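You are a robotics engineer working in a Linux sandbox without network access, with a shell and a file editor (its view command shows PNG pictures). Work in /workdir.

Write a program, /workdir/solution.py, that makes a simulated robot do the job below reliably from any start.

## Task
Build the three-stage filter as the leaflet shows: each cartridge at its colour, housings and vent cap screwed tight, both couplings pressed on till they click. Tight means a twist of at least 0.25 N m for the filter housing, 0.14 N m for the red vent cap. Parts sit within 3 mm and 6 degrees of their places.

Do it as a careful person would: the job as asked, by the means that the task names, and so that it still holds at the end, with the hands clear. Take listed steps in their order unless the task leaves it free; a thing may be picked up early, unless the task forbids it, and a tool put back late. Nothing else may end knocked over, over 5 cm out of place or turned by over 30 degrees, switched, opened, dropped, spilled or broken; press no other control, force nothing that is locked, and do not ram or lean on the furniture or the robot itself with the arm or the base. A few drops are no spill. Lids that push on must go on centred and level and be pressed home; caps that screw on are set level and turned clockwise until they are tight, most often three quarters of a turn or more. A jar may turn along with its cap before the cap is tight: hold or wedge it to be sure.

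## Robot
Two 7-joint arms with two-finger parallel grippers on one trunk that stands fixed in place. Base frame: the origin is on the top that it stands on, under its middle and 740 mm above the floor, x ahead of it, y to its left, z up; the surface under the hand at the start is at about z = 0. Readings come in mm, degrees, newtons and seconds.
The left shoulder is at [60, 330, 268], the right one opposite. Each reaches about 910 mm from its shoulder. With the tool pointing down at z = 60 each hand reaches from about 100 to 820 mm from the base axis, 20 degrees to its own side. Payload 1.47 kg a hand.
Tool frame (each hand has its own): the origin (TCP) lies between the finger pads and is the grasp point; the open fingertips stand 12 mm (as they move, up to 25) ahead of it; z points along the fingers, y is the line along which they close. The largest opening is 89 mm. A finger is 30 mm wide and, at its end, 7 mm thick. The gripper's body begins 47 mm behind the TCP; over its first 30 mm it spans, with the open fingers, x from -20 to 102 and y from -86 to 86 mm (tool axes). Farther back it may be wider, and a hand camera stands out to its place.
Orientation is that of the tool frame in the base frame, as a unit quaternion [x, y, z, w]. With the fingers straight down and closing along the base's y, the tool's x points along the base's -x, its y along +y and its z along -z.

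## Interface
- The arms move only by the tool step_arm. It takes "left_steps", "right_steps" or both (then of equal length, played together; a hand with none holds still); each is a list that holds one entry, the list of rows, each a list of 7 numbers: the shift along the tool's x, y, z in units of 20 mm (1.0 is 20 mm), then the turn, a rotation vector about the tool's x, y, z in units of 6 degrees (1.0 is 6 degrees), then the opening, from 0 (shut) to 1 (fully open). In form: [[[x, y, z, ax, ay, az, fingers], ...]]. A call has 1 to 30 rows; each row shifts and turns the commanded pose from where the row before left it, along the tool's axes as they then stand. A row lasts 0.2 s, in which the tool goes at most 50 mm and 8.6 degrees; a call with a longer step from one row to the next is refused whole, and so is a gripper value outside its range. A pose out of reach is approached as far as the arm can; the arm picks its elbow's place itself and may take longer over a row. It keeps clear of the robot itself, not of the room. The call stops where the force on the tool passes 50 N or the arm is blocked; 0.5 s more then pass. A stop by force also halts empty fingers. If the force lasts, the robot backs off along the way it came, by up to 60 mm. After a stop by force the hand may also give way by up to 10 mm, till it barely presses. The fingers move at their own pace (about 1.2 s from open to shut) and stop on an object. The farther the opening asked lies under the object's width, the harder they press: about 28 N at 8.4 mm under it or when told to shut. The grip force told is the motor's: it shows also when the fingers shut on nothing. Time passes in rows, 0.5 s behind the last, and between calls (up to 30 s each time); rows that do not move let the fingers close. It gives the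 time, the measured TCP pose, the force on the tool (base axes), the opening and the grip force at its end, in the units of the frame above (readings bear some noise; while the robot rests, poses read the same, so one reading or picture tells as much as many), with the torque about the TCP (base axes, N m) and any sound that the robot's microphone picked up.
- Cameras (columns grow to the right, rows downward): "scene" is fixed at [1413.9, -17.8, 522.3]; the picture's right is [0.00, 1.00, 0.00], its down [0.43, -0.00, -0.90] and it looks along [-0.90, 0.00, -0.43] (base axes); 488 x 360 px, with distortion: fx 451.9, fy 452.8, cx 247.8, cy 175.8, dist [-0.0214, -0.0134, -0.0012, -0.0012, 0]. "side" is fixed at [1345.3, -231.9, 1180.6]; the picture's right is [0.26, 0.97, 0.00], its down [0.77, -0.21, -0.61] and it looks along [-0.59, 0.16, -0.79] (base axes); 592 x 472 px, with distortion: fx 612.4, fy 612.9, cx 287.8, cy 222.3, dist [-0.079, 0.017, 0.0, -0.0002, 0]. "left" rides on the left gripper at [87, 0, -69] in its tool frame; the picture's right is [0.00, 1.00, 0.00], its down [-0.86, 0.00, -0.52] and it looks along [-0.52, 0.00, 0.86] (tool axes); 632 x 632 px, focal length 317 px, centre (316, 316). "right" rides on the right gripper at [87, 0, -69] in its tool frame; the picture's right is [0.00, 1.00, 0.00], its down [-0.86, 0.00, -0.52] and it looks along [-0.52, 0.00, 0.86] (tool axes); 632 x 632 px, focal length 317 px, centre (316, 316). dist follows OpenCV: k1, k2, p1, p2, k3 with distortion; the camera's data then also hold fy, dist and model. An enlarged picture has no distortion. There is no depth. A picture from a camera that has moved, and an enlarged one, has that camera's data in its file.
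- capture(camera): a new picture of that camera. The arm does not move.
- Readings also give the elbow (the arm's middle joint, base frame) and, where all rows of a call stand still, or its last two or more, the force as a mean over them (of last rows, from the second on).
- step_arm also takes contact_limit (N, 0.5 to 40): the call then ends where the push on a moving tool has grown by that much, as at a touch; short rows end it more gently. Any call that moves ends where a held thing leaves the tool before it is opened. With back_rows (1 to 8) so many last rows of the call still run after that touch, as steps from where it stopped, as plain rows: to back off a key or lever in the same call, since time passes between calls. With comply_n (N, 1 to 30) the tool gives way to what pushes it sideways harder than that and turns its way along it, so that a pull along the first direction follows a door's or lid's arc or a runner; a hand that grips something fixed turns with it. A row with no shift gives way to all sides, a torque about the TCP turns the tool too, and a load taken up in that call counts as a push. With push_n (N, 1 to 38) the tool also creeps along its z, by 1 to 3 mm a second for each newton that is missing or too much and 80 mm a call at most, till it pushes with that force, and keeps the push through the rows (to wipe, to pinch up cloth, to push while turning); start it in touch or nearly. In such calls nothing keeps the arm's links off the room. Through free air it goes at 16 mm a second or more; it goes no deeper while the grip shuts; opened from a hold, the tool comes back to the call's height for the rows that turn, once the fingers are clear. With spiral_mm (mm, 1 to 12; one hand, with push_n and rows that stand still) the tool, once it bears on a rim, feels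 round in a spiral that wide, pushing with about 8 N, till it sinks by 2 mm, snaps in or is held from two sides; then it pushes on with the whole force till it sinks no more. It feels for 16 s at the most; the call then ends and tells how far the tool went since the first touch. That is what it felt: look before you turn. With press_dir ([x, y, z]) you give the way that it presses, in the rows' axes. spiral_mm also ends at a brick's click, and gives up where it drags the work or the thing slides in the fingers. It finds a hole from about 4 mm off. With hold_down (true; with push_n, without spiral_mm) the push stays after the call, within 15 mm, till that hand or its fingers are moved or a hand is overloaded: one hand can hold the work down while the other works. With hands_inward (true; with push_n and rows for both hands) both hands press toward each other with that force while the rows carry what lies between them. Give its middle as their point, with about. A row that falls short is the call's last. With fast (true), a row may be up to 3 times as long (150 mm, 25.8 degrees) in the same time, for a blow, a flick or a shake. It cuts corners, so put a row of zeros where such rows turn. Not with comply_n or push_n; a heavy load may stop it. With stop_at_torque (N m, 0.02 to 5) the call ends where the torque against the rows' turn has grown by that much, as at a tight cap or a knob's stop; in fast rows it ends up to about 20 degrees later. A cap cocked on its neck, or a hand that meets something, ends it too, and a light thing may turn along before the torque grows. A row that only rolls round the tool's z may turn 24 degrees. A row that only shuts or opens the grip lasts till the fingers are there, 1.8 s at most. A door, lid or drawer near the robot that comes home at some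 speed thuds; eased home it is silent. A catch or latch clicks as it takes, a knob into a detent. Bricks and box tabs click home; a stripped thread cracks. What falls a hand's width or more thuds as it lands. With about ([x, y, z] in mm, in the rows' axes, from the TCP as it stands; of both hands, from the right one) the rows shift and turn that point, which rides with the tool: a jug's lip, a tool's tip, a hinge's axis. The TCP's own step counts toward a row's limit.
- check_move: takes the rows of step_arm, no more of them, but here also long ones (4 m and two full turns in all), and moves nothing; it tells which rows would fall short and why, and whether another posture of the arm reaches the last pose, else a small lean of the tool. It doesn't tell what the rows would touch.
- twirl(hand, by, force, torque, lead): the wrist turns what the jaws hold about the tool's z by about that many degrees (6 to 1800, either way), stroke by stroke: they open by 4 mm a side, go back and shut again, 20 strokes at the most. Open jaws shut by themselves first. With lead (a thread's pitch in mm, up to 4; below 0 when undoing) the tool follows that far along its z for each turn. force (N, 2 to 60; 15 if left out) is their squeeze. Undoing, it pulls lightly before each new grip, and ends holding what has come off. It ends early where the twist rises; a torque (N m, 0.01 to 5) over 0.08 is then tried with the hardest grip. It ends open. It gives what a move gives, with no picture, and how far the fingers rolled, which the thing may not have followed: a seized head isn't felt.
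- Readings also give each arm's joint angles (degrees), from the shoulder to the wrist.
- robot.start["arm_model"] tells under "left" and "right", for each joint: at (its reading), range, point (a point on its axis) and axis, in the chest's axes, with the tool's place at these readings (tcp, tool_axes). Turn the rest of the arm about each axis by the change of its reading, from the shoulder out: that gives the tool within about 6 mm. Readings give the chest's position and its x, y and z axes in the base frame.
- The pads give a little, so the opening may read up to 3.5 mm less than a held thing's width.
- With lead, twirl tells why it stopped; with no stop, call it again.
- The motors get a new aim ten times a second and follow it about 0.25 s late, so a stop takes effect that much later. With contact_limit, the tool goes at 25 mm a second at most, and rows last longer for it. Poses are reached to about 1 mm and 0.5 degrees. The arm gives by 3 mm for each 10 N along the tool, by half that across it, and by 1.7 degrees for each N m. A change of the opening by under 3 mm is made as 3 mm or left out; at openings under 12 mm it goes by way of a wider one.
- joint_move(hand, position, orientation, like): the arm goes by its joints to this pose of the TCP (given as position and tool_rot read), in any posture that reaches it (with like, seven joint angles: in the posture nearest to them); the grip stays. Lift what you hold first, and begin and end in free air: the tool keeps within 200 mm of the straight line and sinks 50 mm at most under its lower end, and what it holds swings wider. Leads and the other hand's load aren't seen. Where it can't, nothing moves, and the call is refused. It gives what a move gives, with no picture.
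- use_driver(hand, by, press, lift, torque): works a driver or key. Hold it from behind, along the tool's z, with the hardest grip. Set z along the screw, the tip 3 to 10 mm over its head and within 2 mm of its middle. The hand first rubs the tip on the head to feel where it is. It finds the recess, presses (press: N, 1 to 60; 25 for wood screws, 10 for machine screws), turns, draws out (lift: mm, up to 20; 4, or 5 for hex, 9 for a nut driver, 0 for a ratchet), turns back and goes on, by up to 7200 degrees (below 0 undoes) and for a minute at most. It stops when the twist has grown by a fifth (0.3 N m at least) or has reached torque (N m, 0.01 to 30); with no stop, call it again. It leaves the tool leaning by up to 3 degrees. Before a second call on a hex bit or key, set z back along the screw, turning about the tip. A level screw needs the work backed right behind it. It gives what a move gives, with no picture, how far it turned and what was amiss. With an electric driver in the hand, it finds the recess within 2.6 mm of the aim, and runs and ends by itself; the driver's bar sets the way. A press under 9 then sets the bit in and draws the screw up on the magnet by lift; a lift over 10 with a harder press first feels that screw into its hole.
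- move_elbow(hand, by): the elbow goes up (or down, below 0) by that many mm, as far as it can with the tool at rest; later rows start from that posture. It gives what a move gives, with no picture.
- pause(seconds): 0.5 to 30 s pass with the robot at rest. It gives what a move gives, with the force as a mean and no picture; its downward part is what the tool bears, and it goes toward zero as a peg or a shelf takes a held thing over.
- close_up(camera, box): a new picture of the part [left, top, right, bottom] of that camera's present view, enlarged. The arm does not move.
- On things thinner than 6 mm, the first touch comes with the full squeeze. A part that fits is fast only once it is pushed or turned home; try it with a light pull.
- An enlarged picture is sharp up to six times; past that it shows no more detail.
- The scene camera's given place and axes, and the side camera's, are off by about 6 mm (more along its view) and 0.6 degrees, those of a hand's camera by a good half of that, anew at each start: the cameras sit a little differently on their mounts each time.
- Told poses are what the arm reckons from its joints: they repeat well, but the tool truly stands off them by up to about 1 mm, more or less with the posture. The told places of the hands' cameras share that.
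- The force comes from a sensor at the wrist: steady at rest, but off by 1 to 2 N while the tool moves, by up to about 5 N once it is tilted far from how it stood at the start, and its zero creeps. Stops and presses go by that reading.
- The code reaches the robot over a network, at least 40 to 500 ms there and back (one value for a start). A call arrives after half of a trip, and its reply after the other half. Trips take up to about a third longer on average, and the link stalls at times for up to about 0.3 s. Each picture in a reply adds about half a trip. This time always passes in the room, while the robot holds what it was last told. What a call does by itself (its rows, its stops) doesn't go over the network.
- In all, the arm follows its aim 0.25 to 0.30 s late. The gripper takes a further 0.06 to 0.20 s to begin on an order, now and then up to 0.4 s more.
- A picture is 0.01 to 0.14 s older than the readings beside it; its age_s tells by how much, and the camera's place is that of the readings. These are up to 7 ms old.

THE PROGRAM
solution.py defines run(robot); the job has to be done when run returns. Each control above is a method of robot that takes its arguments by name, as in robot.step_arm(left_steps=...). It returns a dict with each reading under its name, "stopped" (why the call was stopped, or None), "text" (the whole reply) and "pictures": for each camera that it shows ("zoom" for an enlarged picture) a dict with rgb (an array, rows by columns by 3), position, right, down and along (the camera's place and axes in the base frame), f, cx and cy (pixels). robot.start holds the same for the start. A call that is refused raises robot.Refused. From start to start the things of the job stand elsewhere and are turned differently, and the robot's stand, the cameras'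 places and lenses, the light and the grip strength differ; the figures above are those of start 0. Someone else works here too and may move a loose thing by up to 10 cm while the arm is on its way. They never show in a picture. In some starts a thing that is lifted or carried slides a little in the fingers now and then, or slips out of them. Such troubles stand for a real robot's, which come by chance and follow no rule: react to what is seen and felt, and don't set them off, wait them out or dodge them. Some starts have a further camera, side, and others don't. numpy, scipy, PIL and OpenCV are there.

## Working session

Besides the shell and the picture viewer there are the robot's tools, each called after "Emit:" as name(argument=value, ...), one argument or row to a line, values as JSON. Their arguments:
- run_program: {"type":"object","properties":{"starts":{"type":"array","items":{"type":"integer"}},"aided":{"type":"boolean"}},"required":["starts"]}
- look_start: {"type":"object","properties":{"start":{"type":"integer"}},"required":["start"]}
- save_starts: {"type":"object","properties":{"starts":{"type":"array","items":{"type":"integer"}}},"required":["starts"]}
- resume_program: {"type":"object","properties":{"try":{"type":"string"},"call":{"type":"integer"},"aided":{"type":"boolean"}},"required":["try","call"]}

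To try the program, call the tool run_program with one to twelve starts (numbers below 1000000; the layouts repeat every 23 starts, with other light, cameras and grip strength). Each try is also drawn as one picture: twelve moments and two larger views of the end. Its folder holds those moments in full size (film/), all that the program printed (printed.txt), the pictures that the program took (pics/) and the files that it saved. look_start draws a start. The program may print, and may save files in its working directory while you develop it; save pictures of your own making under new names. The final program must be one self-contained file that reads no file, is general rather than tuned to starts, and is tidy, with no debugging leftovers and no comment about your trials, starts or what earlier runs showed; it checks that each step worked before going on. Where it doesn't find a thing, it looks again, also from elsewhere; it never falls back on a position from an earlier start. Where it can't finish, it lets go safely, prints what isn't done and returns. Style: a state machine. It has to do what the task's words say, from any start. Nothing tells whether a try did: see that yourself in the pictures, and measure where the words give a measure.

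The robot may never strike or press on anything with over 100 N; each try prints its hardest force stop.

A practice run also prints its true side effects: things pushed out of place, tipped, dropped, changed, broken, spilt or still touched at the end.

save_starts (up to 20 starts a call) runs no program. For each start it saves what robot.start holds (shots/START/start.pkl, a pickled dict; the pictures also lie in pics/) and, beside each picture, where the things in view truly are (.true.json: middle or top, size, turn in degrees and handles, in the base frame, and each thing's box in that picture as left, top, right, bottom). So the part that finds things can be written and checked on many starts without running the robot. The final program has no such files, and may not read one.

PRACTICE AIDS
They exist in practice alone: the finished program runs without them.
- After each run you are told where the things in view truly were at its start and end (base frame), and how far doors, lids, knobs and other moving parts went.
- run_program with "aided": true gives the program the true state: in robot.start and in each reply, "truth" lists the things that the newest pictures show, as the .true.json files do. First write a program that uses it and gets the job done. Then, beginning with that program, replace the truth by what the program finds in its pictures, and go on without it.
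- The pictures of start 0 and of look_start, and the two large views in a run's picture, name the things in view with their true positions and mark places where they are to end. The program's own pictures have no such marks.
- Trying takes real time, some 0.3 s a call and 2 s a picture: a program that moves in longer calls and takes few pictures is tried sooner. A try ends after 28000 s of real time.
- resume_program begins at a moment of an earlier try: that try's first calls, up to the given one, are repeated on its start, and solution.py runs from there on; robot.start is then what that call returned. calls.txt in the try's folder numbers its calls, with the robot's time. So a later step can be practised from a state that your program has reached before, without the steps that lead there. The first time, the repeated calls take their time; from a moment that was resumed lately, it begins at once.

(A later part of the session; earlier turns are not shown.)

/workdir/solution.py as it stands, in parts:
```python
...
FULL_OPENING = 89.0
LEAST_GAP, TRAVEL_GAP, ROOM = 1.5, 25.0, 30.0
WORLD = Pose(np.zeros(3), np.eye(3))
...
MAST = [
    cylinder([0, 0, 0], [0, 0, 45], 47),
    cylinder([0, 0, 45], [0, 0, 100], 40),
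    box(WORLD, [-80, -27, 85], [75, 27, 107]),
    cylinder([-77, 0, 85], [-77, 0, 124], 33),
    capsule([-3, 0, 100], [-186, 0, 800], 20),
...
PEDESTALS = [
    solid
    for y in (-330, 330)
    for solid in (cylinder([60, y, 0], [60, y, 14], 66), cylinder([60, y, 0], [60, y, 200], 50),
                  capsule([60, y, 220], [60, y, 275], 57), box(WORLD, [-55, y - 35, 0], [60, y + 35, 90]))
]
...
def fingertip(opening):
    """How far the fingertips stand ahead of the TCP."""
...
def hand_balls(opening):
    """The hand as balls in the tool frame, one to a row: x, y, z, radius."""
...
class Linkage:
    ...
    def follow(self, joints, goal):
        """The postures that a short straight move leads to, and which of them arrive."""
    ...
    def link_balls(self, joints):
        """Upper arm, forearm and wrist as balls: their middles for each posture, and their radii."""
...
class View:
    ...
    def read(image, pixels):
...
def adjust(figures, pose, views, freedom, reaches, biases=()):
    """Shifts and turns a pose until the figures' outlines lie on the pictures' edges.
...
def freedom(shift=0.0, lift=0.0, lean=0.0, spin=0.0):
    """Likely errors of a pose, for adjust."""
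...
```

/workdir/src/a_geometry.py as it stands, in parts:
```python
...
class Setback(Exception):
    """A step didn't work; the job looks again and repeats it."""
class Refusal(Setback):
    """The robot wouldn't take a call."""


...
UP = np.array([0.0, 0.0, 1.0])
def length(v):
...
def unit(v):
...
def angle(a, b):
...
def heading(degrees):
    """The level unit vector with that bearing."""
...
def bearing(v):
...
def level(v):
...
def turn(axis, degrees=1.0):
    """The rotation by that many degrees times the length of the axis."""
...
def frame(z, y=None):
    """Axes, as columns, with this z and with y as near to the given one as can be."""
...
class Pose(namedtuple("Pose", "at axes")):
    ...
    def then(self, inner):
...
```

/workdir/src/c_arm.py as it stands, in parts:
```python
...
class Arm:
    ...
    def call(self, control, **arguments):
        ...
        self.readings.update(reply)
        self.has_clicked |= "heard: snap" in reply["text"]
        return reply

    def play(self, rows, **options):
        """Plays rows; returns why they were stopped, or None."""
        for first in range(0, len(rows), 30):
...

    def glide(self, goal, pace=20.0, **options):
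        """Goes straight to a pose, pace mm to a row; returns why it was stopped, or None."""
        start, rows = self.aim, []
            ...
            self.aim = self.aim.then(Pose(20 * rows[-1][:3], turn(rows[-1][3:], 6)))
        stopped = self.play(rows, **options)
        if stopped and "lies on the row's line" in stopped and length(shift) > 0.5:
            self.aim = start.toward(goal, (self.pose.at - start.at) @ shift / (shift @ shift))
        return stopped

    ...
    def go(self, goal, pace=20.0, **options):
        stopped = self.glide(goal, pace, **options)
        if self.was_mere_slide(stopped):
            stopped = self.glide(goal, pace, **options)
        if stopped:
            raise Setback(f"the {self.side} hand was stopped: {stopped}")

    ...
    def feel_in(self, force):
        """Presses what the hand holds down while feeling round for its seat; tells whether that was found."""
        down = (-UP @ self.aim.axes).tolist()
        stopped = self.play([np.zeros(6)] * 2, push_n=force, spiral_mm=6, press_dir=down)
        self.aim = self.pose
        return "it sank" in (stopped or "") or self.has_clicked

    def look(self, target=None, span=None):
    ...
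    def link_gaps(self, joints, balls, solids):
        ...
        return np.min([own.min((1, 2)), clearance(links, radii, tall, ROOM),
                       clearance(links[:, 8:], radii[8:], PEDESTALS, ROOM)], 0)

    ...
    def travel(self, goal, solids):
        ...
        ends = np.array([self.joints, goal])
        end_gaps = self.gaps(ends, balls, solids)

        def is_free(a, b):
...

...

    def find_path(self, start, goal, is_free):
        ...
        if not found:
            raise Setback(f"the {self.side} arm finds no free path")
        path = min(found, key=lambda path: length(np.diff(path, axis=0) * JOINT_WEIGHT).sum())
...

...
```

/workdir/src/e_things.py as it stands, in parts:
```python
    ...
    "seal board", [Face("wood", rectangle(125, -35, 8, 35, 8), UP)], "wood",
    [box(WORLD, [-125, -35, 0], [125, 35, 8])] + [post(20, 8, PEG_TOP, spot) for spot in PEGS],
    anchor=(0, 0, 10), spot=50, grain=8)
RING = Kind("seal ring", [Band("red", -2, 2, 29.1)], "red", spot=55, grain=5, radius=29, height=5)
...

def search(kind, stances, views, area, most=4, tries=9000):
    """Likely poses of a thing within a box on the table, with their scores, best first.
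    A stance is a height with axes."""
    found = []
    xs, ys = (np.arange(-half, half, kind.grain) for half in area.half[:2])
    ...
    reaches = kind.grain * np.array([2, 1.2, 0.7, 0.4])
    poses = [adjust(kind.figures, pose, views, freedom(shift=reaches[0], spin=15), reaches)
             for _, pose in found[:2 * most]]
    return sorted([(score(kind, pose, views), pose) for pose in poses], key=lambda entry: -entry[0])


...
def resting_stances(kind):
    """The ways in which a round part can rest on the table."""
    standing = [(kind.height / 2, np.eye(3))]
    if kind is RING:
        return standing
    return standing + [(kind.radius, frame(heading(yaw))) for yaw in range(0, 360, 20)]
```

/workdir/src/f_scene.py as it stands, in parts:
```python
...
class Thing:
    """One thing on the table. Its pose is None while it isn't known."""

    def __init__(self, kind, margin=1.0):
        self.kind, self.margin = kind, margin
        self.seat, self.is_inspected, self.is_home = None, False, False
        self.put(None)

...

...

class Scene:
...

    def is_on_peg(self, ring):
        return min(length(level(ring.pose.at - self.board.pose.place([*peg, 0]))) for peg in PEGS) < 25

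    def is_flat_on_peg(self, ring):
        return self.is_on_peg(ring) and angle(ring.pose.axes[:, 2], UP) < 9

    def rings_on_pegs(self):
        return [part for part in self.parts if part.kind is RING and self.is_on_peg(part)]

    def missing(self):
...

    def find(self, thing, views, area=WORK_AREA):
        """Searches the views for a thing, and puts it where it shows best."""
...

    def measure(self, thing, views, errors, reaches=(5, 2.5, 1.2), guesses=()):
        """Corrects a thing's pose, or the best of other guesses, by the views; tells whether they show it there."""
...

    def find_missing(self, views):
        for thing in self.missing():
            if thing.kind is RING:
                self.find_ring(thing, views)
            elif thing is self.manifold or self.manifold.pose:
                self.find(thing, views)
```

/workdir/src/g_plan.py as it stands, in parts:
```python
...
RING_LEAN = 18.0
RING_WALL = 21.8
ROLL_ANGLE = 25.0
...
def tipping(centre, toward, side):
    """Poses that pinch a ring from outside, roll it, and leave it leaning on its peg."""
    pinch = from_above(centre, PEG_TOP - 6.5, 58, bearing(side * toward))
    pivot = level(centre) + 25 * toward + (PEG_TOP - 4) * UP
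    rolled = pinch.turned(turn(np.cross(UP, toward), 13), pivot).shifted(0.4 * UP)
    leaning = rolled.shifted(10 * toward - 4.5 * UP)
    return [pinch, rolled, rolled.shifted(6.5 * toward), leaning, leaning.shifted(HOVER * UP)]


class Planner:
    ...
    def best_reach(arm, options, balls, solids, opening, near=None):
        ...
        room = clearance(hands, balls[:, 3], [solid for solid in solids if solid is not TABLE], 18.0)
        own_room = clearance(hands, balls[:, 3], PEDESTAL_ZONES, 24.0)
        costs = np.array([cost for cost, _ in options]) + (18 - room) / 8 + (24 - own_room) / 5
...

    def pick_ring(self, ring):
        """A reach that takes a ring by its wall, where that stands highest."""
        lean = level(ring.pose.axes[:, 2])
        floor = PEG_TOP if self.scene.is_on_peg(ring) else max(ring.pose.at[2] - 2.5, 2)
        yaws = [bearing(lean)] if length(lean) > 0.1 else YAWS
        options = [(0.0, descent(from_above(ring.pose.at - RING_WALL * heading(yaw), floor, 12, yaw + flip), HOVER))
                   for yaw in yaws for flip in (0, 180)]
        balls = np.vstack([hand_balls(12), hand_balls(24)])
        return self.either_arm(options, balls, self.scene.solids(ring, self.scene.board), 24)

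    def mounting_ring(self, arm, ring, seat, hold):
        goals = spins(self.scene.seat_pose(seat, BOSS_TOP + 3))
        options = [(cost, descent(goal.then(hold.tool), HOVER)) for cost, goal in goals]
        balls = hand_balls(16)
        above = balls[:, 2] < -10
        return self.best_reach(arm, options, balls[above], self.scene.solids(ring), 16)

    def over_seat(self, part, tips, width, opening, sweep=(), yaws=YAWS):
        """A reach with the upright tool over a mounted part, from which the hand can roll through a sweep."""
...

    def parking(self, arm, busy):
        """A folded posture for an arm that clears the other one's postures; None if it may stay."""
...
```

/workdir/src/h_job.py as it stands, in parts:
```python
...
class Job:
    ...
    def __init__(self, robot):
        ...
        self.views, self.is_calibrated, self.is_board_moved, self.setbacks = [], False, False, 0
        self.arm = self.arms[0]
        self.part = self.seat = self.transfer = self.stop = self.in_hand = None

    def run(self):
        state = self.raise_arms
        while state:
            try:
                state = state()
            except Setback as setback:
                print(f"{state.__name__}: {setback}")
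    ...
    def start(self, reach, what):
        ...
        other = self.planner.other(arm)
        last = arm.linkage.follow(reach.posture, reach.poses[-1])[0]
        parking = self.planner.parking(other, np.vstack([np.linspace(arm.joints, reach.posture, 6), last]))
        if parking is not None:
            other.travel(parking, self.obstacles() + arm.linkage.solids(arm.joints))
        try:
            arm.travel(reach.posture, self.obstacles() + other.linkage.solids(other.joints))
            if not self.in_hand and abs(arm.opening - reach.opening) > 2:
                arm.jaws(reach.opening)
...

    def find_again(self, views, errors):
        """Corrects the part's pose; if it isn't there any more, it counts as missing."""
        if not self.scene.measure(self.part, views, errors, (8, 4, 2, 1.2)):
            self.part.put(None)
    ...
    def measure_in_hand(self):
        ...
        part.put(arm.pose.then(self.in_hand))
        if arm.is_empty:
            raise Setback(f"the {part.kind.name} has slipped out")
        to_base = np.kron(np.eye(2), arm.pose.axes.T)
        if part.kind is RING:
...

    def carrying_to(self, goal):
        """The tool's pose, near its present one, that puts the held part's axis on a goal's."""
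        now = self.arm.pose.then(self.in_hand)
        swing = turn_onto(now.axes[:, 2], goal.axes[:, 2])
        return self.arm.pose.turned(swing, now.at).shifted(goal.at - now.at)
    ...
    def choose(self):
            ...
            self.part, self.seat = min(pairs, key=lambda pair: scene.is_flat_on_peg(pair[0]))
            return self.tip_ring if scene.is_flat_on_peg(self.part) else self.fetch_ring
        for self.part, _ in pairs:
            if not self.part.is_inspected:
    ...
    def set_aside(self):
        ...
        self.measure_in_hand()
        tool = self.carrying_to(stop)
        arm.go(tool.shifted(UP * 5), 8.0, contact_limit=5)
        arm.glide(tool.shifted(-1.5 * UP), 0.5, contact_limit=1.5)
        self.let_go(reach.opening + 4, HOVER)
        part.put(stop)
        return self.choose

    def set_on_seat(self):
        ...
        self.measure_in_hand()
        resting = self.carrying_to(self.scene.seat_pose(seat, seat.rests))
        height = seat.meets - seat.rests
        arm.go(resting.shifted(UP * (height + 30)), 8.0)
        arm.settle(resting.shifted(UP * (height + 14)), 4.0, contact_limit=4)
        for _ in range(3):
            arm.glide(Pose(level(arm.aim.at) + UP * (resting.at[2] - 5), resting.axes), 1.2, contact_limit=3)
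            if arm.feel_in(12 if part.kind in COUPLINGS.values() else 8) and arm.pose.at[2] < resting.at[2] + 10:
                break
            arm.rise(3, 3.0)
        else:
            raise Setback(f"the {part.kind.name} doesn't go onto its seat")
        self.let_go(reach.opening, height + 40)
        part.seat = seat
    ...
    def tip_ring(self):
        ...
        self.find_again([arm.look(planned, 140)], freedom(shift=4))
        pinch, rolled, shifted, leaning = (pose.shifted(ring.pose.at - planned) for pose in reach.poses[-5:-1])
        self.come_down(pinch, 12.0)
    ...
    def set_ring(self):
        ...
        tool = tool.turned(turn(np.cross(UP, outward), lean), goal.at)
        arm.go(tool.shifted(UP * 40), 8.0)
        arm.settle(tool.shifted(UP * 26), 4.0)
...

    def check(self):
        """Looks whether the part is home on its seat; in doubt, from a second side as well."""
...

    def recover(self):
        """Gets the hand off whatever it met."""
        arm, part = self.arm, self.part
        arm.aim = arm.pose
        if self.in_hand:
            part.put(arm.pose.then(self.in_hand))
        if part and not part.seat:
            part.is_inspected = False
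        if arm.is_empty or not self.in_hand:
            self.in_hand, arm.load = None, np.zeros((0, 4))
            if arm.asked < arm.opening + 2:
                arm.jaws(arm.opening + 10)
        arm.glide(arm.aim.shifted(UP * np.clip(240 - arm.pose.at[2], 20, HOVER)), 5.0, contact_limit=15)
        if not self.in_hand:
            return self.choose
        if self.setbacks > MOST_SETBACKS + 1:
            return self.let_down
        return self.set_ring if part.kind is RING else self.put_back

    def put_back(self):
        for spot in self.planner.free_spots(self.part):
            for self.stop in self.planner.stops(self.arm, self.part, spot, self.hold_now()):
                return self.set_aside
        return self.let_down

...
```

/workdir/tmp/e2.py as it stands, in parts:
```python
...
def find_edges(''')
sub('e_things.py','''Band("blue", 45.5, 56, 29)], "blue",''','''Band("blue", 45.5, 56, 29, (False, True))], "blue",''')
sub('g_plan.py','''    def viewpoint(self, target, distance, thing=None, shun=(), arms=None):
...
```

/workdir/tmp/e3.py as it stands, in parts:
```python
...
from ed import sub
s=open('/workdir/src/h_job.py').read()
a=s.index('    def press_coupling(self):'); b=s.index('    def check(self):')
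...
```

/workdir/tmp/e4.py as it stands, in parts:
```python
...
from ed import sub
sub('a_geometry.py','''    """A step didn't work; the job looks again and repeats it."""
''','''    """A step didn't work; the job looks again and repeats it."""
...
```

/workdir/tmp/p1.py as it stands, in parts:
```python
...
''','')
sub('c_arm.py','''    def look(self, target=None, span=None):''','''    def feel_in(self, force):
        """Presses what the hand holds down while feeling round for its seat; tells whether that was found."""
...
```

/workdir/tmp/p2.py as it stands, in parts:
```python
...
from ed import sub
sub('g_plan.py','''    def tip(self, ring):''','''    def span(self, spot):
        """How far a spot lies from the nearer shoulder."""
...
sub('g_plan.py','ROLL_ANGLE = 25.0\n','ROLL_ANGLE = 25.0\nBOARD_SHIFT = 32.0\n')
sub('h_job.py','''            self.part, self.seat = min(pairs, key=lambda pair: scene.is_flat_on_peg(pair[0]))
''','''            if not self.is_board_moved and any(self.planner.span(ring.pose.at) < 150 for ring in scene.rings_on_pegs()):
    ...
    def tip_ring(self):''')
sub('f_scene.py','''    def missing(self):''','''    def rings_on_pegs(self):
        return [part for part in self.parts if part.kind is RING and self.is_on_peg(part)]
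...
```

```bash
cd /workdir && sed -n 20,75p runs/040_start27/log.txt | cut -c1-180 | grep -v "joint_move .* \[.*\] \[" ; ls runs/040_start27/d_00* ; python3 tmp/mont.py tmp/m.png 4 380 $(ls runs/040_start27/d_00[1-8]*)
```

```text
    #87 step_arm right [ 720.8 -124.4  127.9] F [-0.2 -0.1  0.3] o 40.3  
    #88 step_arm right [ 719.7 -124.4   40.1] F [0.  0.  0.2] o 40.3  
    #89 step_arm right [ 720.9 -123.8   40.9] F [-0.1  0.1  0. ] o 40.3  
    #90 step_arm right [ 721.2 -123.9   33.1] F [-0.1  0.1  0. ] o 40.3  
    #91 step_arm right [ 721.2 -123.9   33.4] F [0.  0.3 0.3] o 25.0  
    #92 step_arm right [ 720.4 -123.7  128.4] F [ 0.1 -0.1 -0.2] o 25.0  
set_on_seat call 92 t=199 cpu=93 wall=912 vent cap
    #93 joint_move right [699.2 -73.5 128.3] F [-0.6  3.6 -0.3] o 0.0 stopped (right hand): the held thing left the tool; the commanded pose is now the measured one heard: thud 
SETBACK the right arm was stopped: stopped (right hand): the held thing left the tool; the commanded pose is now the measured one
recover call 94 t=203 cpu=93 wall=915 vent cap
    #95 step_arm right [701.7 -79.4 128.4] F [-0.2  0.1  0.1] o 9.9  
    #96 step_arm right [701.9 -79.2 223.4] F [0.1 0.  0.1] o 9.9  
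choose call 96 t=208 cpu=93 wall=920 
inspect call 96 t=208 cpu=93 wall=920 vent cap
    #98 step_arm right [602.4 -96.4 231. ] F [-0.3  0.   0.2] o 89.0  
  003_inspect vent cap ok=True sc=0.76 at [715.  -94.7  10. ] tilt 0.0 moved [-0.  0.  0.] 0.0 err [-0.   1.3  0. ] ttilt 0
choose call 106 t=225 cpu=94 wall=938 
  plan vent cap right slant 15 stop None 2s
fetch call 106 t=225 cpu=96 wall=940 vent cap
    #111 step_arm right [712.2 -99.4 128.2] F [-0.3 -0.1  0.2] o 40.3  
  004_fetch vent cap ok=True sc=0.80 at [715.2 -94.7  10. ] tilt 0.0 moved [0.2 0.  0. ] 0.0 err [0.2 1.3 0. ] ttilt 0
    #114 step_arm right [711.3 -99.2 128.4] F [ 0.  -0.3  0.1] o 40.3  
    #115 step_arm right [711.4 -99.3  40.9] F [-0.3  0.   0.3] o 40.3  
    #116 step_arm right [712.2 -99.2  40.7] F [-0.5 -0.2  0.2] o 40.3  
    #117 step_arm right [712.1 -99.3  33.3] F [-0.1  0.   0.1] o 40.3  
    #118 step_arm right [712.  -99.3  33.1] F [-0.1  0.   0.2] o 24.3  
    #119 step_arm right [711.6 -99.4 127.2] F [-0.3  0.1 -0.3] o 24.3  
set_on_seat call 119 t=253 cpu=97 wall=967 vent cap
  005_set_on_seat vent cap sc=0.67>0.67 at [657.8  10.5 105.4] tilt 0.2 moved [0. 0. 0.] 0.0 err [0.8 0.5 0.4] ttilt 0
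    #123 step_arm right [652.9   7.1 118.4] F [-0.2 -0.1  0. ] o 24.3  
    #124 step_arm right [652.3   6.7  92. ] F [0.  0.1 0.2] o 24.3  
    #125 step_arm right [653.5   6.4  82.3] F [0.9 0.1 0.7] o 24.3 stopped in row 10 (right hand): the force on the tool changed by as much as was asked; the commanded pose now lie
    #126 step_arm right [652.9   6.9  82.6] F [-0.1  0.1  0.2] o 34.6  
    #127 step_arm right [652.2   6.3 128.2] F [-0.3  0.  -0.2] o 34.6  
screw_tight call 127 t=266 cpu=97 wall=986 vent cap
    #129 step_arm right [657.4  10.5 151.5] F [-0.2 -0.2  0.1] o 38.4  
    #130 step_arm right [656.2  11.2 151.6] F [-0.4  0.1 -0.1] o 38.4  
    #131 step_arm right [656.3  11.   88.3] F [0.  0.  0.4] o 38.4  
    #132 step_arm right [656.2  11.1  80.7] F [-0.1 -0.1  0.2] o 38.4  
    #133 twirl right [657.    9.4  80.3] F [-0.1 -0.3  0. ] o 37.8  ['fingers rolled: 360.0', 'strokes: 3'] j7 153.8 
    #134 twirl right [657.3   9.5  79.6] F [-0.2  0.   0. ] o 37.1  ['fingers rolled: 360.0', 'strokes: 3'] j7 155.3 
    #135 twirl right [657.1   9.5  79. ] F [-0.2 -0.1  0.2] o 37.8 the twist at the wrist rose to the torque asked for ['fingers rolled: 310.0', 'strokes: 4'] j7 97.7 
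    #136 step_arm right [657.1   9.4  79. ] F [-0.3 -0.2  0.1] o 37.8  
    #137 step_arm right [656.7   8.9 174.2] F [-0.4 -0.3 -0.1] o 37.8  
check call 137 t=365 cpu=99 wall=1100 vent cap
    #141 step_arm right [549.5 -13.  122.8] F [-0.2 -0.1  0.1] o 89.0  
  006_check vent cap ok=True sc=0.73 at [657.5  10.3  56.2] tilt 0.7 moved [ 0.3 -0.3  0.2] 0.7 err [0.5 0.3 0.2] ttilt 0
choose call 143 t=376 cpu=99 wall=1112 
tip_ring call 143 t=376 cpu=99 wall=1112 seal ring
    #146 step_arm right [ 414.  -188.1  132.1] F [-0.3 -0.1  0.1] o 65.9  
  007_tip_ring seal ring ok=True sc=0.87 at [ 413.7 -189.2   21.3] tilt 0.0 moved [ 0.2 -0.8  0. ] 0.0 err [-0.3  0.8  0.3] ttilt 0
    #149 step_arm right [ 413.5 -189.   131.9] F [-0.3 -0.1  0.2] o 65.9  
    #150 step_arm right [ 413.4 -188.6   48. ] F [-0.1 -0.1  0.1] o 65.9  
    #151 step_arm right [ 413.5 -188.8   36.9] F [-0.2 -0.1  0.1] o 65.9  
    #152 step_arm right [ 413.4 -188.8   36.9] F [-0.3  0.1  0.5] o 58.2  
    #153 step_arm right [ 408.8 -190.2   41.3] F [ 0.   0.  -0.1] o 58.2  
runs/040_start27/d_001_inspect.jpg
runs/040_start27/d_002_fetch.jpg
runs/040_start27/d_003_inspect.jpg
runs/040_start27/d_004_fetch.jpg
runs/040_start27/d_005_set_on_seat.jpg
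runs/040_start27/d_006_check.jpg
runs/040_start27/d_007_tip_ring.jpg
runs/040_start27/d_008_fetch_ring.jpg
runs/040_start27/d_009_set_ring.jpg
```

View /workdir/tmp/m.png

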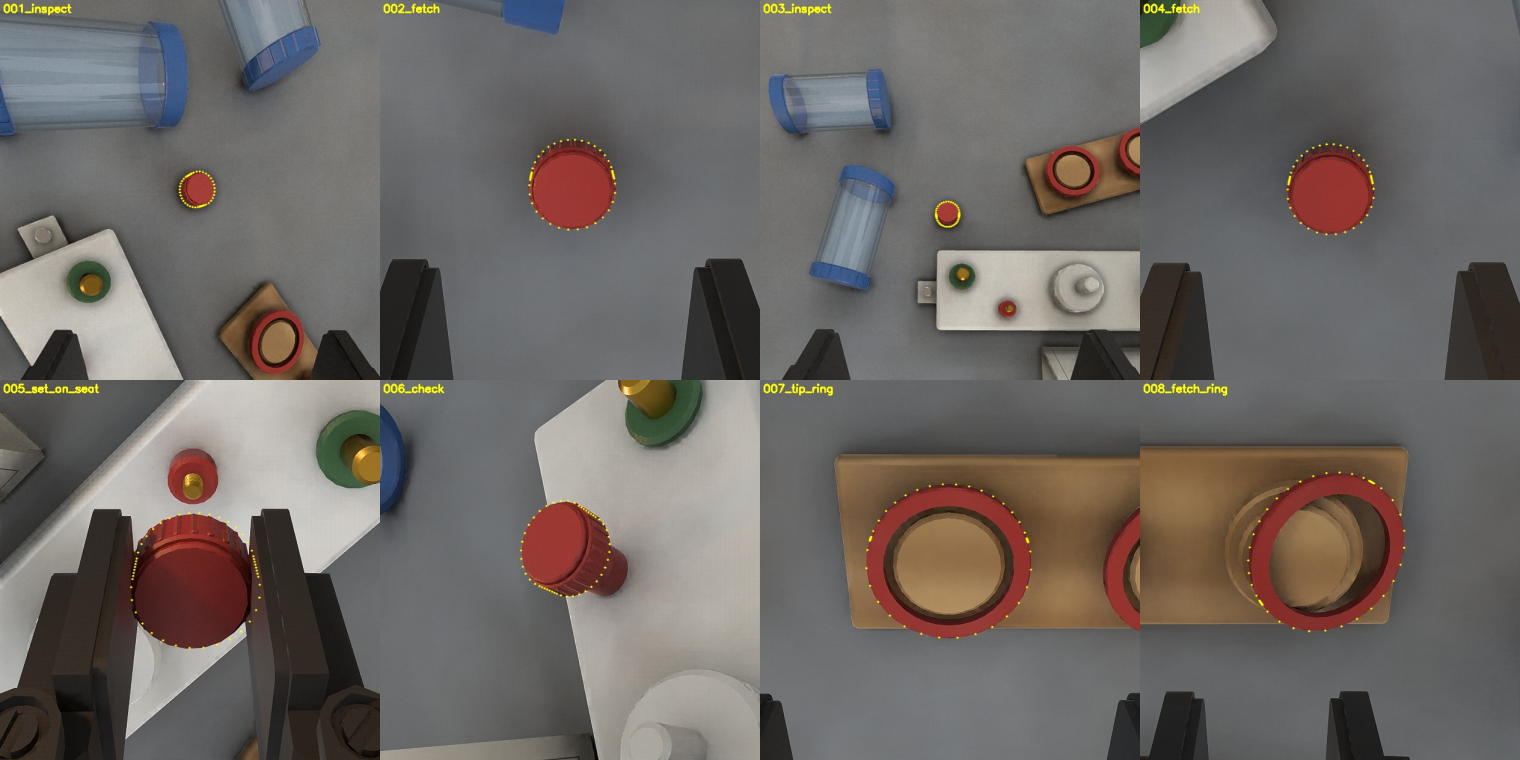

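```bash
cd /workdir && cat > tmp/ed1.py <<'E'
import sys; sys.path.insert(0,'/workdir/tmp')
from ed import sub
# ---- arm
sub('c_arm.py','''        self.has_clicked |= "heard: snap" in reply["text"]
        return reply
''','''        self.has_clicked |= "heard: snap" in reply["text"]
        if len(self.load) and self.is_empty:
            raise Setback(f"what the {self.side} hand held has slipped out")
        return reply
''')
sub('c_arm.py','''    def glide(self, goal, pace=20.0, **options):
''','''    def glide(self, goal, pace=20.0, slides=3, **options):
''')
sub('c_arm.py','''        stopped = self.play(rows, **options)
        if stopped and "lies''','''        stopped = self.play(rows, **options)
        if slides and self.was_mere_slide(stopped):
            return self.glide(goal, pace, slides - 1, **options)
        if stopped and "lies''')
sub('c_arm.py','''        stopped = self.glide(goal, pace, **options)
        if self.was_mere_slide(stopped):
            stopped = self.glide(goal, pace, **options)
        if stopped:''','''        stopped = self.glide(goal, pace, **options)
        if stopped:''')
sub('c_arm.py','''        """Presses what the hand holds down while feeling round for its seat; tells whether that was found."""
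        down = (-UP @ self.aim.axes).tolist()
        stopped = self.play([np.zeros(6)] * 2, push_n=force, spiral_mm=6, press_dir=down)
        self.aim = self.pose
        return "it sank" in (stopped or "") or self.has_clicked
''','''        """Presses what the hand holds down while feeling round for its seat."""
        self.play([np.zeros(6)] * 2, push_n=force, spiral_mm=6, press_dir=(-UP @ self.aim.axes).tolist())
        self.aim = self.pose

    def press(self, force, zero):
        """Pushes down, giving way sideways, until there is a click or that force. Returns the way made."""
        top = self.pose.at[2]
        for _ in range(45):
            load = self.force - zero
            if self.has_clicked or load[2] > force or top - self.pose.at[2] > 14:
                break
            self.go(self.aim.shifted(np.clip(0.2 * level(load), -0.8, 0.8) - 1.5 * UP))
        return top - self.pose.at[2]

    def ease_off(self, zero):
        """Gives way until the hand bears on nothing, so that it can open without a jerk."""
        for _ in range(12):
            load = self.force - zero
            if max(load[2], length(level(load))) < 2.5:
                break
            self.go(self.aim.shifted(np.clip(0.2 * level(load), -2, 2) + np.clip(0.35 * load[2], 0, 6) * UP))
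''')
sub('c_arm.py','''                       clearance(links[:, 8:], radii[8:], PEDESTALS, ROOM)], 0)''',
'''                       clearance(links, radii + 10, MAST, ROOM),
                       clearance(links[:, 8:], radii[8:], PEDESTALS, ROOM)], 0)''')
sub('c_arm.py','''raise Setback(f"the {self.side} arm finds no free path")''','''raise Refusal(f"the {self.side} arm finds no free path")''')
sub('c_arm.py','''        end_gaps = self.gaps(ends, balls, solids)
''','''        end_gaps = self.gaps(ends, balls, solids)
''')
sub('a_geometry.py','''"""The robot wouldn't take a call."""''','''"""The robot wouldn't take a call, or a posture can't be got to; the job tries another."""''')

# ---- things
sub('e_things.py','''[box(WORLD, [-125, -35, 0], [125, 35, 8])] + [post(20, 8, PEG_TOP, spot) for spot in PEGS],''',
'''[box(WORLD, [-125, -35, 0], [125, 35, 8])]
    + [solid for spot in PEGS for solid in (post(25, 8, 19, spot), post(18.5, 19, PEG_TOP, spot))],''')
sub('e_things.py','''def search(kind, stances, views, area, most=4, tries=9000):
    """Likely poses of a thing within a box on the table, with their scores, best first.
    A stance is a height with axes."""
    found = []''','''def search(kind, stances, views, area, tries=9000, lift=0.0, lean=0.0):
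    """Likely poses of a thing within a box on the table. A stance is a height with axes,
    which may be off by about the lift and the lean."""
    found, most = [], 4''')
sub('e_things.py','''    poses = [adjust(kind.figures, pose, views, freedom(shift=reaches[0], spin=15), reaches)
             for _, pose in found[:2 * most]]
    return sorted([(score(kind, pose, views), pose) for pose in poses], key=lambda entry: -entry[0])
''','''    errors = freedom(reaches[0], lift, lean, spin=15)
    return [adjust(kind.figures, pose, views, errors, reaches) for _, pose in found[:2 * most]]
''')
sub('e_things.py','''    """The ways in which a round part can rest on the table."""
    standing = [(kind.height / 2, np.eye(3))]
    if kind is RING:
        return standing
    return standing + [(kind.radius, frame(heading(yaw))) for yaw in range(0, 360, 20)]
''','''    """The ways in which a round part can rest on the table."""
    lying = [(kind.radius, frame(heading(yaw))) for yaw in range(0, 360, 20)]
    return [(kind.height / 2, np.eye(3))] + lying


def odd_stances(kind):
    """The ways in which a round part can come to rest after a fall, also on and against other things."""
    def leaning(slopes, step):
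        return [turn(heading(yaw), slope) for slope in slopes for yaw in range(0, 360, step)]

    if kind is RING:
        return [(height, axes) for height in (2.5, 12, 22, 32, 42, 54) for axes in [np.eye(3)] + leaning([22], 45)]
    standing = [(floor + kind.height / 2, axes) for floor in (0, 10, 36) for axes in (np.eye(3), turn([180, 0, 0]))]
    return standing + [(floor + kind.radius, axes) for floor in (1, 12, 24, 36) for axes in leaning([65, 90, 115], 30)]
''')

# ---- scene
sub('f_scene.py','''    """One thing on the table. Its pose is None while it isn't known."""''',
'''    """One thing on the table. Its pose is None while it isn't known; it is astray after a mishap."""''')
sub('f_scene.py','''        self.seat, self.is_inspected, self.is_home = None, False, False
''','''        self.seat, self.is_inspected, self.is_home, self.is_astray = None, False, False, False
''')
sub('f_scene.py','''    def is_on_peg(self, ring):
        return min(length(level(ring.pose.at - self.board.pose.place([*peg, 0]))) for peg in PEGS) < 25

    def is_flat_on_peg(self, ring):
        return self.is_on_peg(ring) and angle(ring.pose.axes[:, 2], UP) < 9

    def rings_on_pegs(self):
        return [part for part in self.parts if part.kind is RING and self.is_on_peg(part)]
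''','''    def peg_poses(self):
        """The poses of rings that lie flat round the board's pegs."""
        return [Pose(self.board.pose.place([*peg, PEG_TOP - 0.7]), np.eye(3)) for peg in PEGS if self.board.pose]

    def is_flat_on_peg(self, ring):
        miss = min(length(ring.pose.at - peg.at) for peg in self.peg_poses())
        return miss < 10 and ring.pose.at[2] < PEG_TOP + 1 and angle(ring.pose.axes[:, 2], UP) < 9

    def rings_on_pegs(self):
        return [part for part in self.parts if part.kind is RING and self.is_flat_on_peg(part)]
''')
s=open('/workdir/src/f_scene.py').read()
a=s.index('    def find(self, thing'); b=s.index('    def measure(self')
s=s[:a]+'''    def usual_poses(self, kind, views, area):
        """Likely poses of a thing that rests as such things do."""
        if kind is MANIFOLD:
            return search(kind, turned_stances(np.arange(0, 360, 2.5)), views, area)
        if kind is LEAFLET:
            stances = turned_stances(bearing(self.manifold.pose.axes[:, 0]) + np.arange(-40, 41, 5))
            return search(kind, stances, views, box(self.manifold.pose, [-250, 110, 0], [250, 400, 0]), 30000)
        if kind is RING:
            return [adjust(kind.figures, pose, views, freedom(shift=4), [6, 3]) for pose in self.peg_poses()]
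        stances = turned_stances(np.arange(0, 180, 5)) if kind is BOARD else resting_stances(kind)
        return search(kind, stances, views, area)

    def is_vacant(self, kind, pose):
        """Whether a thing at that pose would keep out of the known things."""
        others = MAST + PEDESTALS + [solid for thing in self.things for solid in thing.shape]
        core = 26 * heading(np.arange(0, 360, 45)) if kind is RING else [solid.pose.at for solid in kind.solids]
        return clearance(pose.place(core)[None], 0.0, others)[0] > (0 if kind is RING else 0.6 * kind.radius)

    def find(self, thing, views, area=WORK_AREA):
        """Searches the views for a thing, and puts it where it shows best."""
        def best(poses, handicap, so_far):
            rated = [(score(kind, pose, views) - handicap, pose) for pose in poses if self.is_vacant(kind, pose)]
            return max([so_far, *rated], key=lambda entry: entry[0])

        kind = thing.kind
        thing.put(None)
        self.screen(views)
        found = best(self.usual_poses(kind, views, area), 0.0, (LEAST_SCORE, None))
        if thing.is_astray and found[0] < 0.6 or kind is RING and not found[1]:
            found = best(search(kind, odd_stances(kind), views, area, lift=6, lean=12), 0.08, found)
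        thing.put(found[1])

'''+s[b:]
a=s.index('    def find_missing')
s=s[:a]+'''    def find_missing(self, views):
        for thing in self.missing():
            self.find(thing, views)


'''
open('/workdir/src/f_scene.py','w').write(s)

# ---- plan
sub('g_plan.py','RING_WALL = 21.8','RING_WALL = 22.9')
sub('g_plan.py','''    pinch = from_above(centre, PEG_TOP - 6.5, 58, bearing(side * toward))
    pivot = level(centre) + 25 * toward + (PEG_TOP - 4) * UP
    rolled = pinch.turned(turn(np.cross(UP, toward), 13), pivot).shifted(0.4 * UP)
    leaning = rolled.shifted(10 * toward - 4.5 * UP)
    return [pinch, rolled, rolled.shifted(6.5 * toward), leaning, leaning.shifted(HOVER * UP)]
''','''    pinch = from_above(centre + 0.6 * toward, PEG_TOP - 6.5, 58, bearing(side * toward))
    pivot = level(pinch.at) + 25 * toward + (PEG_TOP - 4) * UP
    rolled = pinch.turned(turn(np.cross(UP, toward), 13), pivot).shifted(-0.4 * UP)
    leaning = rolled.shifted(10 * toward - 4 * UP)
    return [pinch, rolled, leaning, leaning.shifted(HOVER * UP)]


def ring_wall(pose, out):
    """The middle of what the fingers span when they take a ring's wall on the side that a level direction shows."""
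    axis = pose.axes[:, 2]
    return pose.at + RING_WALL * unit(out - UP * (out @ axis) / axis[2])


def leaning_out(tool):
    """Tips a tool that holds a ring (in the ring's frame) outward, so that its inner finger gets past a spigot."""
    out = unit(level(tool.at))
    lean = np.clip(RING_LEAN + 1 + np.degrees(np.arcsin(tool.axes[:, 2] @ out)), 0, RING_LEAN)
    return tool.turned(turn(np.cross(UP, out), lean), RING_WALL * out)
''')
sub('g_plan.py','PEDESTAL_ZONES, 24.0)','PEDESTAL_ZONES + MAST, 24.0)')
s=open('/workdir/src/g_plan.py').read()
a=s.index('    def pick_ring(self'); b=s.index('    def over_seat(')
s=s[:a]+'''    def pick_ring(self, ring):
        """A reach that takes a ring by its wall, where the fingers get deepest."""
        high, options = bearing(-ring.pose.axes[:, 2]), []
        for yaw, flip, depth in itertools.product(YAWS, (0, 180), (6, 4, 2, 0.5, -1)):
            wall = ring_wall(ring.pose, heading(high + yaw))
            tool = from_above(wall, wall[2] - depth, 12, high + yaw + flip)
            options.append(((ring.pose.at[2] - wall[2] - depth) / 2, descent(tool, HOVER)))
        balls = np.vstack([hand_balls(12), hand_balls(24)])
        return self.either_arm(options, balls, self.scene.solids(ring), 24)

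    def mounting_ring(self, arm, ring, seat, tool):
        goals = spins(self.scene.seat_pose(seat, BOSS_TOP + 3))
        options = [(cost, descent(goal.then(tool), HOVER)) for cost, goal in goals]
        balls = hand_balls(16)
        above = balls[:, 2] < -10
        return self.best_reach(arm, options, balls[above], self.scene.solids(ring), 16)

'''+s[b:]
a=s.index('    def parking(self')
s=s[:a]+'''    def parking(self, arm, way, work):
        """A folded posture for an arm that clears the other one's postures at work and, less
        urgently, those on its way there; None if it may stay."""
        linkage, balls, busy = self.other(arm).linkage, hand_balls(FULL_OPENING), np.vstack([work, way])
        tool, (links, radii) = linkage.tool(busy), linkage.link_balls(busy)
        points = np.concatenate([tool.at[:, None] + balls[:, :3] @ np.swapaxes(tool.axes, 1, 2), links], 1)
        postures = np.vstack([arm.joints, self.folded(arm)])
        room = np.array([clearance(points, np.r_[balls[:, 3], radii], arm.linkage.solids(joints), 90.0)
                         for joints in postures])
        at_work = np.minimum(room[:, :len(work)].min(1), 40)
        best = (3 * at_work + room.min(1) - length(postures - arm.joints) / 15).argmax()
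        return postures[best] if best else None


'''
open('/workdir/src/g_plan.py','w').write(s)

# ---- job
sub('h_job.py','''        last = arm.linkage.follow(reach.posture, reach.poses[-1])[0]
        parking = self.planner.parking(other, np.vstack([np.linspace(arm.joints, reach.posture, 6), last]))
        if parking is not None:
            other.travel(parking, self.obstacles() + arm.linkage.solids(arm.joints))
        try:
            arm.travel(reach.posture, self.obstacles() + other.linkage.solids(other.joints))
''','''        work = np.array(list(itertools.accumulate(
            reach.poses[1:], lambda joints, pose: arm.linkage.follow(joints, pose)[0], initial=reach.posture)))
        parking = self.planner.parking(other, np.linspace(arm.joints, reach.posture, 6), work)
        try:
            if parking is not None:
                other.travel(parking, self.obstacles() + arm.linkage.solids(arm.joints))
            parked = other.linkage.solids(other.joints)
            if arm.gaps(work, hand_balls(reach.opening), parked).min() < 0:
                raise Refusal(f"the {other.side} arm is in the way")
            arm.travel(reach.posture, self.obstacles() + parked)
''')
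sub('h_job.py','''    def find_again(self, views, errors):
        """Corrects the part's pose; if it isn't there any more, it counts as missing."""
        if not self.scene.measure(self.part, views, errors, (8, 4, 2, 1.2)):''','''    def find_again(self, views, errors, guesses=()):
        """Corrects the part's pose; if it isn't there any more, it counts as missing."""
        if not self.scene.measure(self.part, views, errors, (8, 4, 2, 1.2), guesses):''')
sub('h_job.py','''        if arm.is_empty:
            raise Setback(f"the {part.kind.name} has slipped out")
''','')
sub('h_job.py','''    def carrying_to(self, goal):
        """The tool's pose, near its present one, that puts the held part's axis on a goal's."""
        now = self.arm.pose.then(self.in_hand)
''','''    def carrying_to(self, goal, in_hand):
        """The tool's pose, near its present one, that puts the axis of a pose in the hand on a goal's."""
        now = self.arm.pose.then(in_hand)
''')
sub('h_job.py','''        tool = self.carrying_to(stop)
        arm.go(tool.shifted(UP * 5), 8.0, contact_limit=5)
        arm.glide(tool.shifted(-1.5 * UP), 0.5, contact_limit=1.5)
        self.let_go(reach.opening + 4, HOVER)
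        part.put(stop)
''','''        tool = self.carrying_to(stop, self.in_hand)
        arm.go(tool.shifted(UP * 20), 8.0, contact_limit=5)
        arm.glide(tool.shifted(-5 * UP), 0.7, contact_limit=1.5)
        self.let_go(reach.opening + 4, HOVER)
        part.put(stop)
''')
sub('h_job.py','''        resting = self.carrying_to(self.scene.seat_pose(seat, seat.rests))
''','''        resting = self.carrying_to(self.scene.seat_pose(seat, seat.rests), self.in_hand)
''')
sub('h_job.py','''        for _ in range(3):
            arm.glide(Pose(level(arm.aim.at) + UP * (resting.at[2] - 5), resting.axes), 1.2, contact_limit=3)
            if arm.feel_in(12 if part.kind in COUPLINGS.values() else 8) and arm.pose.at[2] < resting.at[2] + 10:
                break
            arm.rise(3, 3.0)
        else:
            raise Setback(f"the {part.kind.name} doesn't go onto its seat")
''','''        zero, arm.has_clicked = arm.force, False
        for _ in range(3):
            arm.glide(Pose(level(arm.aim.at) + UP * (resting.at[2] - 5), resting.axes), 1.2, contact_limit=3)
            if arm.pose.at[2] > resting.at[2] + min(height / 3, 3):
                arm.feel_in(8)
            if arm.pose.at[2] < resting.at[2] + 10:
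                break
            arm.rise(3, 3.0)
        else:
            raise Setback(f"the {part.kind.name} doesn't go onto its seat")
        arm.press(12 if part.kind in COUPLINGS.values() else 3, zero)
        arm.ease_off(zero)
''')
s=open('/workdir/src/h_job.py').read()
a=s.index('        pinch, rolled, shifted, leaning = '); b=s.index('        arm.go(tool.shifted(UP * 40), 8.0)')
s=s[:a]+'''        pinch, rolled, leaning = (pose.shifted(ring.pose.at - planned) for pose in reach.poses[-4:-1])
        self.come_down(pinch, 12.0)
        arm.jaws(52)
        arm.go(rolled, 2.5)
        arm.go(leaning, 2.0)
        arm.jaws(64)
        arm.rise(HOVER, 8.0)
        toward = unit(level(leaning.at - rolled.at))
        ring.put(Pose(ring.pose.at + 11 * toward, turn(np.cross(UP, toward), RING_LEAN)))
        return self.fetch_ring

    def fetch_ring(self):
        ring = self.part
        reach = self.planner.pick_ring(ring)
        arm = self.start(reach, "take the ring")
        planned = reach.poses[-1]
        out = unit(level(planned.at - ring.pose.at))
        peg = min(self.scene.peg_poses(), key=lambda pose: length(pose.at - ring.pose.at))
        self.find_again([arm.look(ring.pose.at, 140)], freedom(shift=4, lift=0.7, lean=6), [peg])
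        if self.scene.is_flat_on_peg(ring):
            raise Setback("the ring doesn't lean on its peg")
        wall = ring_wall(ring.pose, out)
        tool = Pose(level(wall) + UP * planned.at[2], planned.axes)
        self.come_down(tool.shifted(UP), 14.0)
        arm.glide(Pose(wall + UP * (fingertip(12) - 7.5), tool.axes), 0.25, contact_limit=0.8)
        self.take(4, 16)
        return self.set_ring

    def set_ring(self):
        ring, seat, arm = self.part, self.seat, self.arm
        self.measure_in_hand()
        reach = self.planner.mounting_ring(arm, ring, seat, leaning_out(self.in_hand.inverse()))
        self.start(reach, "mount the ring")
        self.measure_in_hand()
        goal = self.scene.seat_pose(seat, BOSS_TOP + 2.5)
        tool = self.carrying_to(goal, leaning_out(self.in_hand.inverse()).inverse())
        outward = unit(level(tool.at - goal.at))
'''+s[b:]
a=s.index('        arm = self.arm\n        zero, top, opening'); b=s.index('    def check(self)')
s=s[:a]+'''        arm = self.arm
        zero, opening = arm.force, arm.asked
        arm.jaws(0)
        sunk = arm.press(force, zero)
        arm.ease_off(zero)
        arm.jaws(opening)
        return sunk

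'''+s[b:]
a=s.index('    def recover(self)'); b=s.index('    def put_back(self)')
s=s[:a]+'''    def recover(self):
        """Gets the hand off whatever it met. A part that has slipped out is looked for anew."""
        arm, part = self.arm, self.part
        arm.aim, is_lost = arm.pose, self.in_hand and arm.is_empty
        if self.in_hand:
            part.put(arm.pose.then(self.in_hand))
        if part in self.scene.parts and not part.seat:
            part.is_inspected, part.is_astray = False, True
        if is_lost:
            self.in_hand, arm.load = None, np.zeros((0, 4))
            if length(level(part.pose.at - self.scene.seat_pose(self.seat, 0).at)) < 15:
                part.seat = self.seat
            else:
                part.put(None)
        if not self.in_hand and arm.asked < arm.opening + 2:
            arm.jaws(arm.opening + 10)
        arm.glide(arm.aim.shifted(UP * np.clip(240 - arm.pose.at[2], 20, HOVER)), 5.0, contact_limit=15)
        if not self.in_hand:
            return self.check if is_lost and part.seat else self.choose
        if self.setbacks > MOST_SETBACKS + 1:
            return self.let_down
        return self.set_ring if part.kind is RING else self.put_back

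'''+s[b:]
open('/workdir/src/h_job.py','w').write(s)
sub('h_job.py','''            return self.tip_ring if scene.is_flat_on_peg(self.part) else self.fetch_ring
''','''            if scene.is_flat_on_peg(self.part):
                return self.tip_ring
            return self.fetch_ring if self.part.is_inspected else self.inspect
''')
E
python3 tmp/ed1.py && tmp/build.sh tmp/z_debug.py && python3 -m pyflakes solution.py 2>&1 | head; cat tmp/t7.py; cat tmp/t9.py | head -40; cat tmp/ev.py
```

```text
python3.13: No module named pyflakes
from t9 import *
def scene(l):
    j=fakejob(l); S=j.scene
    for t,p in zip(S.things,pickle.load(open(f'scene{l}.pkl','rb'))):
        if p is None: p=(np.array([212,93,23.5]),np.eye(3))
        p=Pose(*p)
        if t.kind is CAP: p=Pose(level(p.at)+UP*10,np.eye(3))
        t.put(p)
    return j,S,j.planner
SW=[-25, -50, -75, -25, 25, 50, 75]
if __name__=='__main__':
  for l in map(int,sys.argv[1:]):
    j,S,P=scene(l); t0=time.time(); line=f'{l}:'
    while j.open_seats():
        seats=j.open_seats(); k=seats[0].kind
        pairs=[(p,s) for s in seats for p in S.parts if p.kind is s.kind and not p.seat]
        if k is RING:
            if not j.is_board_moved and any(P.span(x.pose.at)<150 for x in S.rings_on_pegs()):
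                rs=S.rings_on_pegs(); r=P.pulling(S.board,rs); w=r.poses[-1].at-r.poses[-2].at; j.is_board_moved=True
                for x in (S.board,*rs): x.put(x.pose.shifted(w))
                line+=f' PULL{r.arm.side[0]} {bearing(w):.0f} {r.cost:.0f} {[round(P.span(x.pose.at)) for x in rs]}'
            p,seat=pairs[0]; r=P.tip(p)
            if r: line+=f' {(bearing(r.poses[-3].at-r.poses[-4].at)-bearing(S.board.pose.axes[:,0]))%180:.0f}'
            if not r: line+=' TIPFAIL'
            else:
                tw=unit(level(r.poses[-3].at-r.poses[-4].at)); p.put(Pose(p.pose.at+10*tw,turn(np.cross(UP,tw),18)))
                r=P.pick_ring(p)
                if not r: line+=' RPICKFAIL'
                else:
                    m=P.mounting_ring(r.arm,p,seat,Hold(p.pose.inverse().then(r.poses[-1]),12,0)); line+=' r'+r.arm.side[0]+('' if m else 'MOUNTFAIL')
        else:
            r=P.next_transfer(pairs)
            if not r: line+=f' {k.name[:3]}FAIL'; p,seat=pairs[0]
            else:
                p,seat,t=r
                line+=f" {p.kind.name[:3]} {t.pick.arm.side[0]}{angle(t.hold.tool.axes[:,2],-UP):.0f}"+('' if t.stop is None else 'S'+('l' if is_lying(t.stop) else 'u'))
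        p.seat=seat; p.put(S.seat_pose(seat,seat.rests)); k=p.kind
        if k is CAP: f=P.over_seat(p,56,25,39,SW)
        elif k is HOUSING: f=P.over_seat(p,140,57,71,SW)
        elif k is RING: f=P.over_seat(p,39,50,50,[],[0,90,180,270])
        elif 'coup' in k.name: f=P.over_seat(p,46,25,38,[30,60,90])
        else: f=True
        if not f: line+=' NOFASTEN'
        p.put(S.seat_pose(seat,seat.ends)); p.is_home=True
    print(line,round(time.time()-t0),flush=True)
from dev import *
import pickle
class FR: 
    Refused=Exception
def fakejob(s):
    st=pickle.load(open(f'/workdir/shots/{s}/start.pkl','rb'))
    r=FR(); r.start=st
    return Job(r)
if __name__=='__main__':
    j=fakejob(23)
    for arm in j.arms:
        mirror = np.array([1, np.sign(arm.linkage.shoulder[1]), 1])
        for eye, target in SURVEY:
            p=viewing(eye * mirror, target * mirror, -90)
            b=hand_balls(89)
            sol=j.obstacles()
            print(arm.side,p.at,p.axes[:,2],p.axes[:,0],len(arm.linkage.postures(p)),[round(float(clearance(p.place(b[:,:3])[None],b[:,3],[s])[0])) for s in sol])
import os; os.environ['OMP_NUM_THREADS']='1'
import glob,pickle,sys,re
src=''.join(open(f).read() for f in sorted(glob.glob('/workdir/src/*.py')))
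exec(compile(src,'sol','exec'))
np.set_printoptions(precision=1,suppress=True,linewidth=200)
def kinds(): return {k.name:k for k in [RING,CAP,HOUSING,*CARTRIDGES.values(),*COUPLINGS.values()]}
def load(f):
    name,p0,p,vs,errors=pickle.load(open(f,'rb'))
    views=[]
    for pic,b,depths,truth in vs:
        v=View(pic,b,[]); v.depths=depths; v.rgb=pic['rgb']; views.append(v)
    T=[x for x in truth or [] if all(w in x['name'] for w in name.split())]
    p=Pose(*p)
    x=min(T,key=lambda x:length(p.at-x['centre'])) if T else None
    return name,Pose(*p0),p,views,errors,x
def draw(v,figs,pose,name=''):
    im=np.ascontiguousarray(v.rgb[...,::-1])
    for f in figs:
        _,px,n,sc,ex,seen=trace(f,pose.at[None],pose.axes[None],v,16)
        for p in px[0][seen[0]]: cv2.circle(im,tuple((p*16).astype(int)),20,(0,255,255),-1,cv2.LINE_AA,4)
    cv2.putText(im,name,(5,20),0,.6,(0,255,255),2); return im
```

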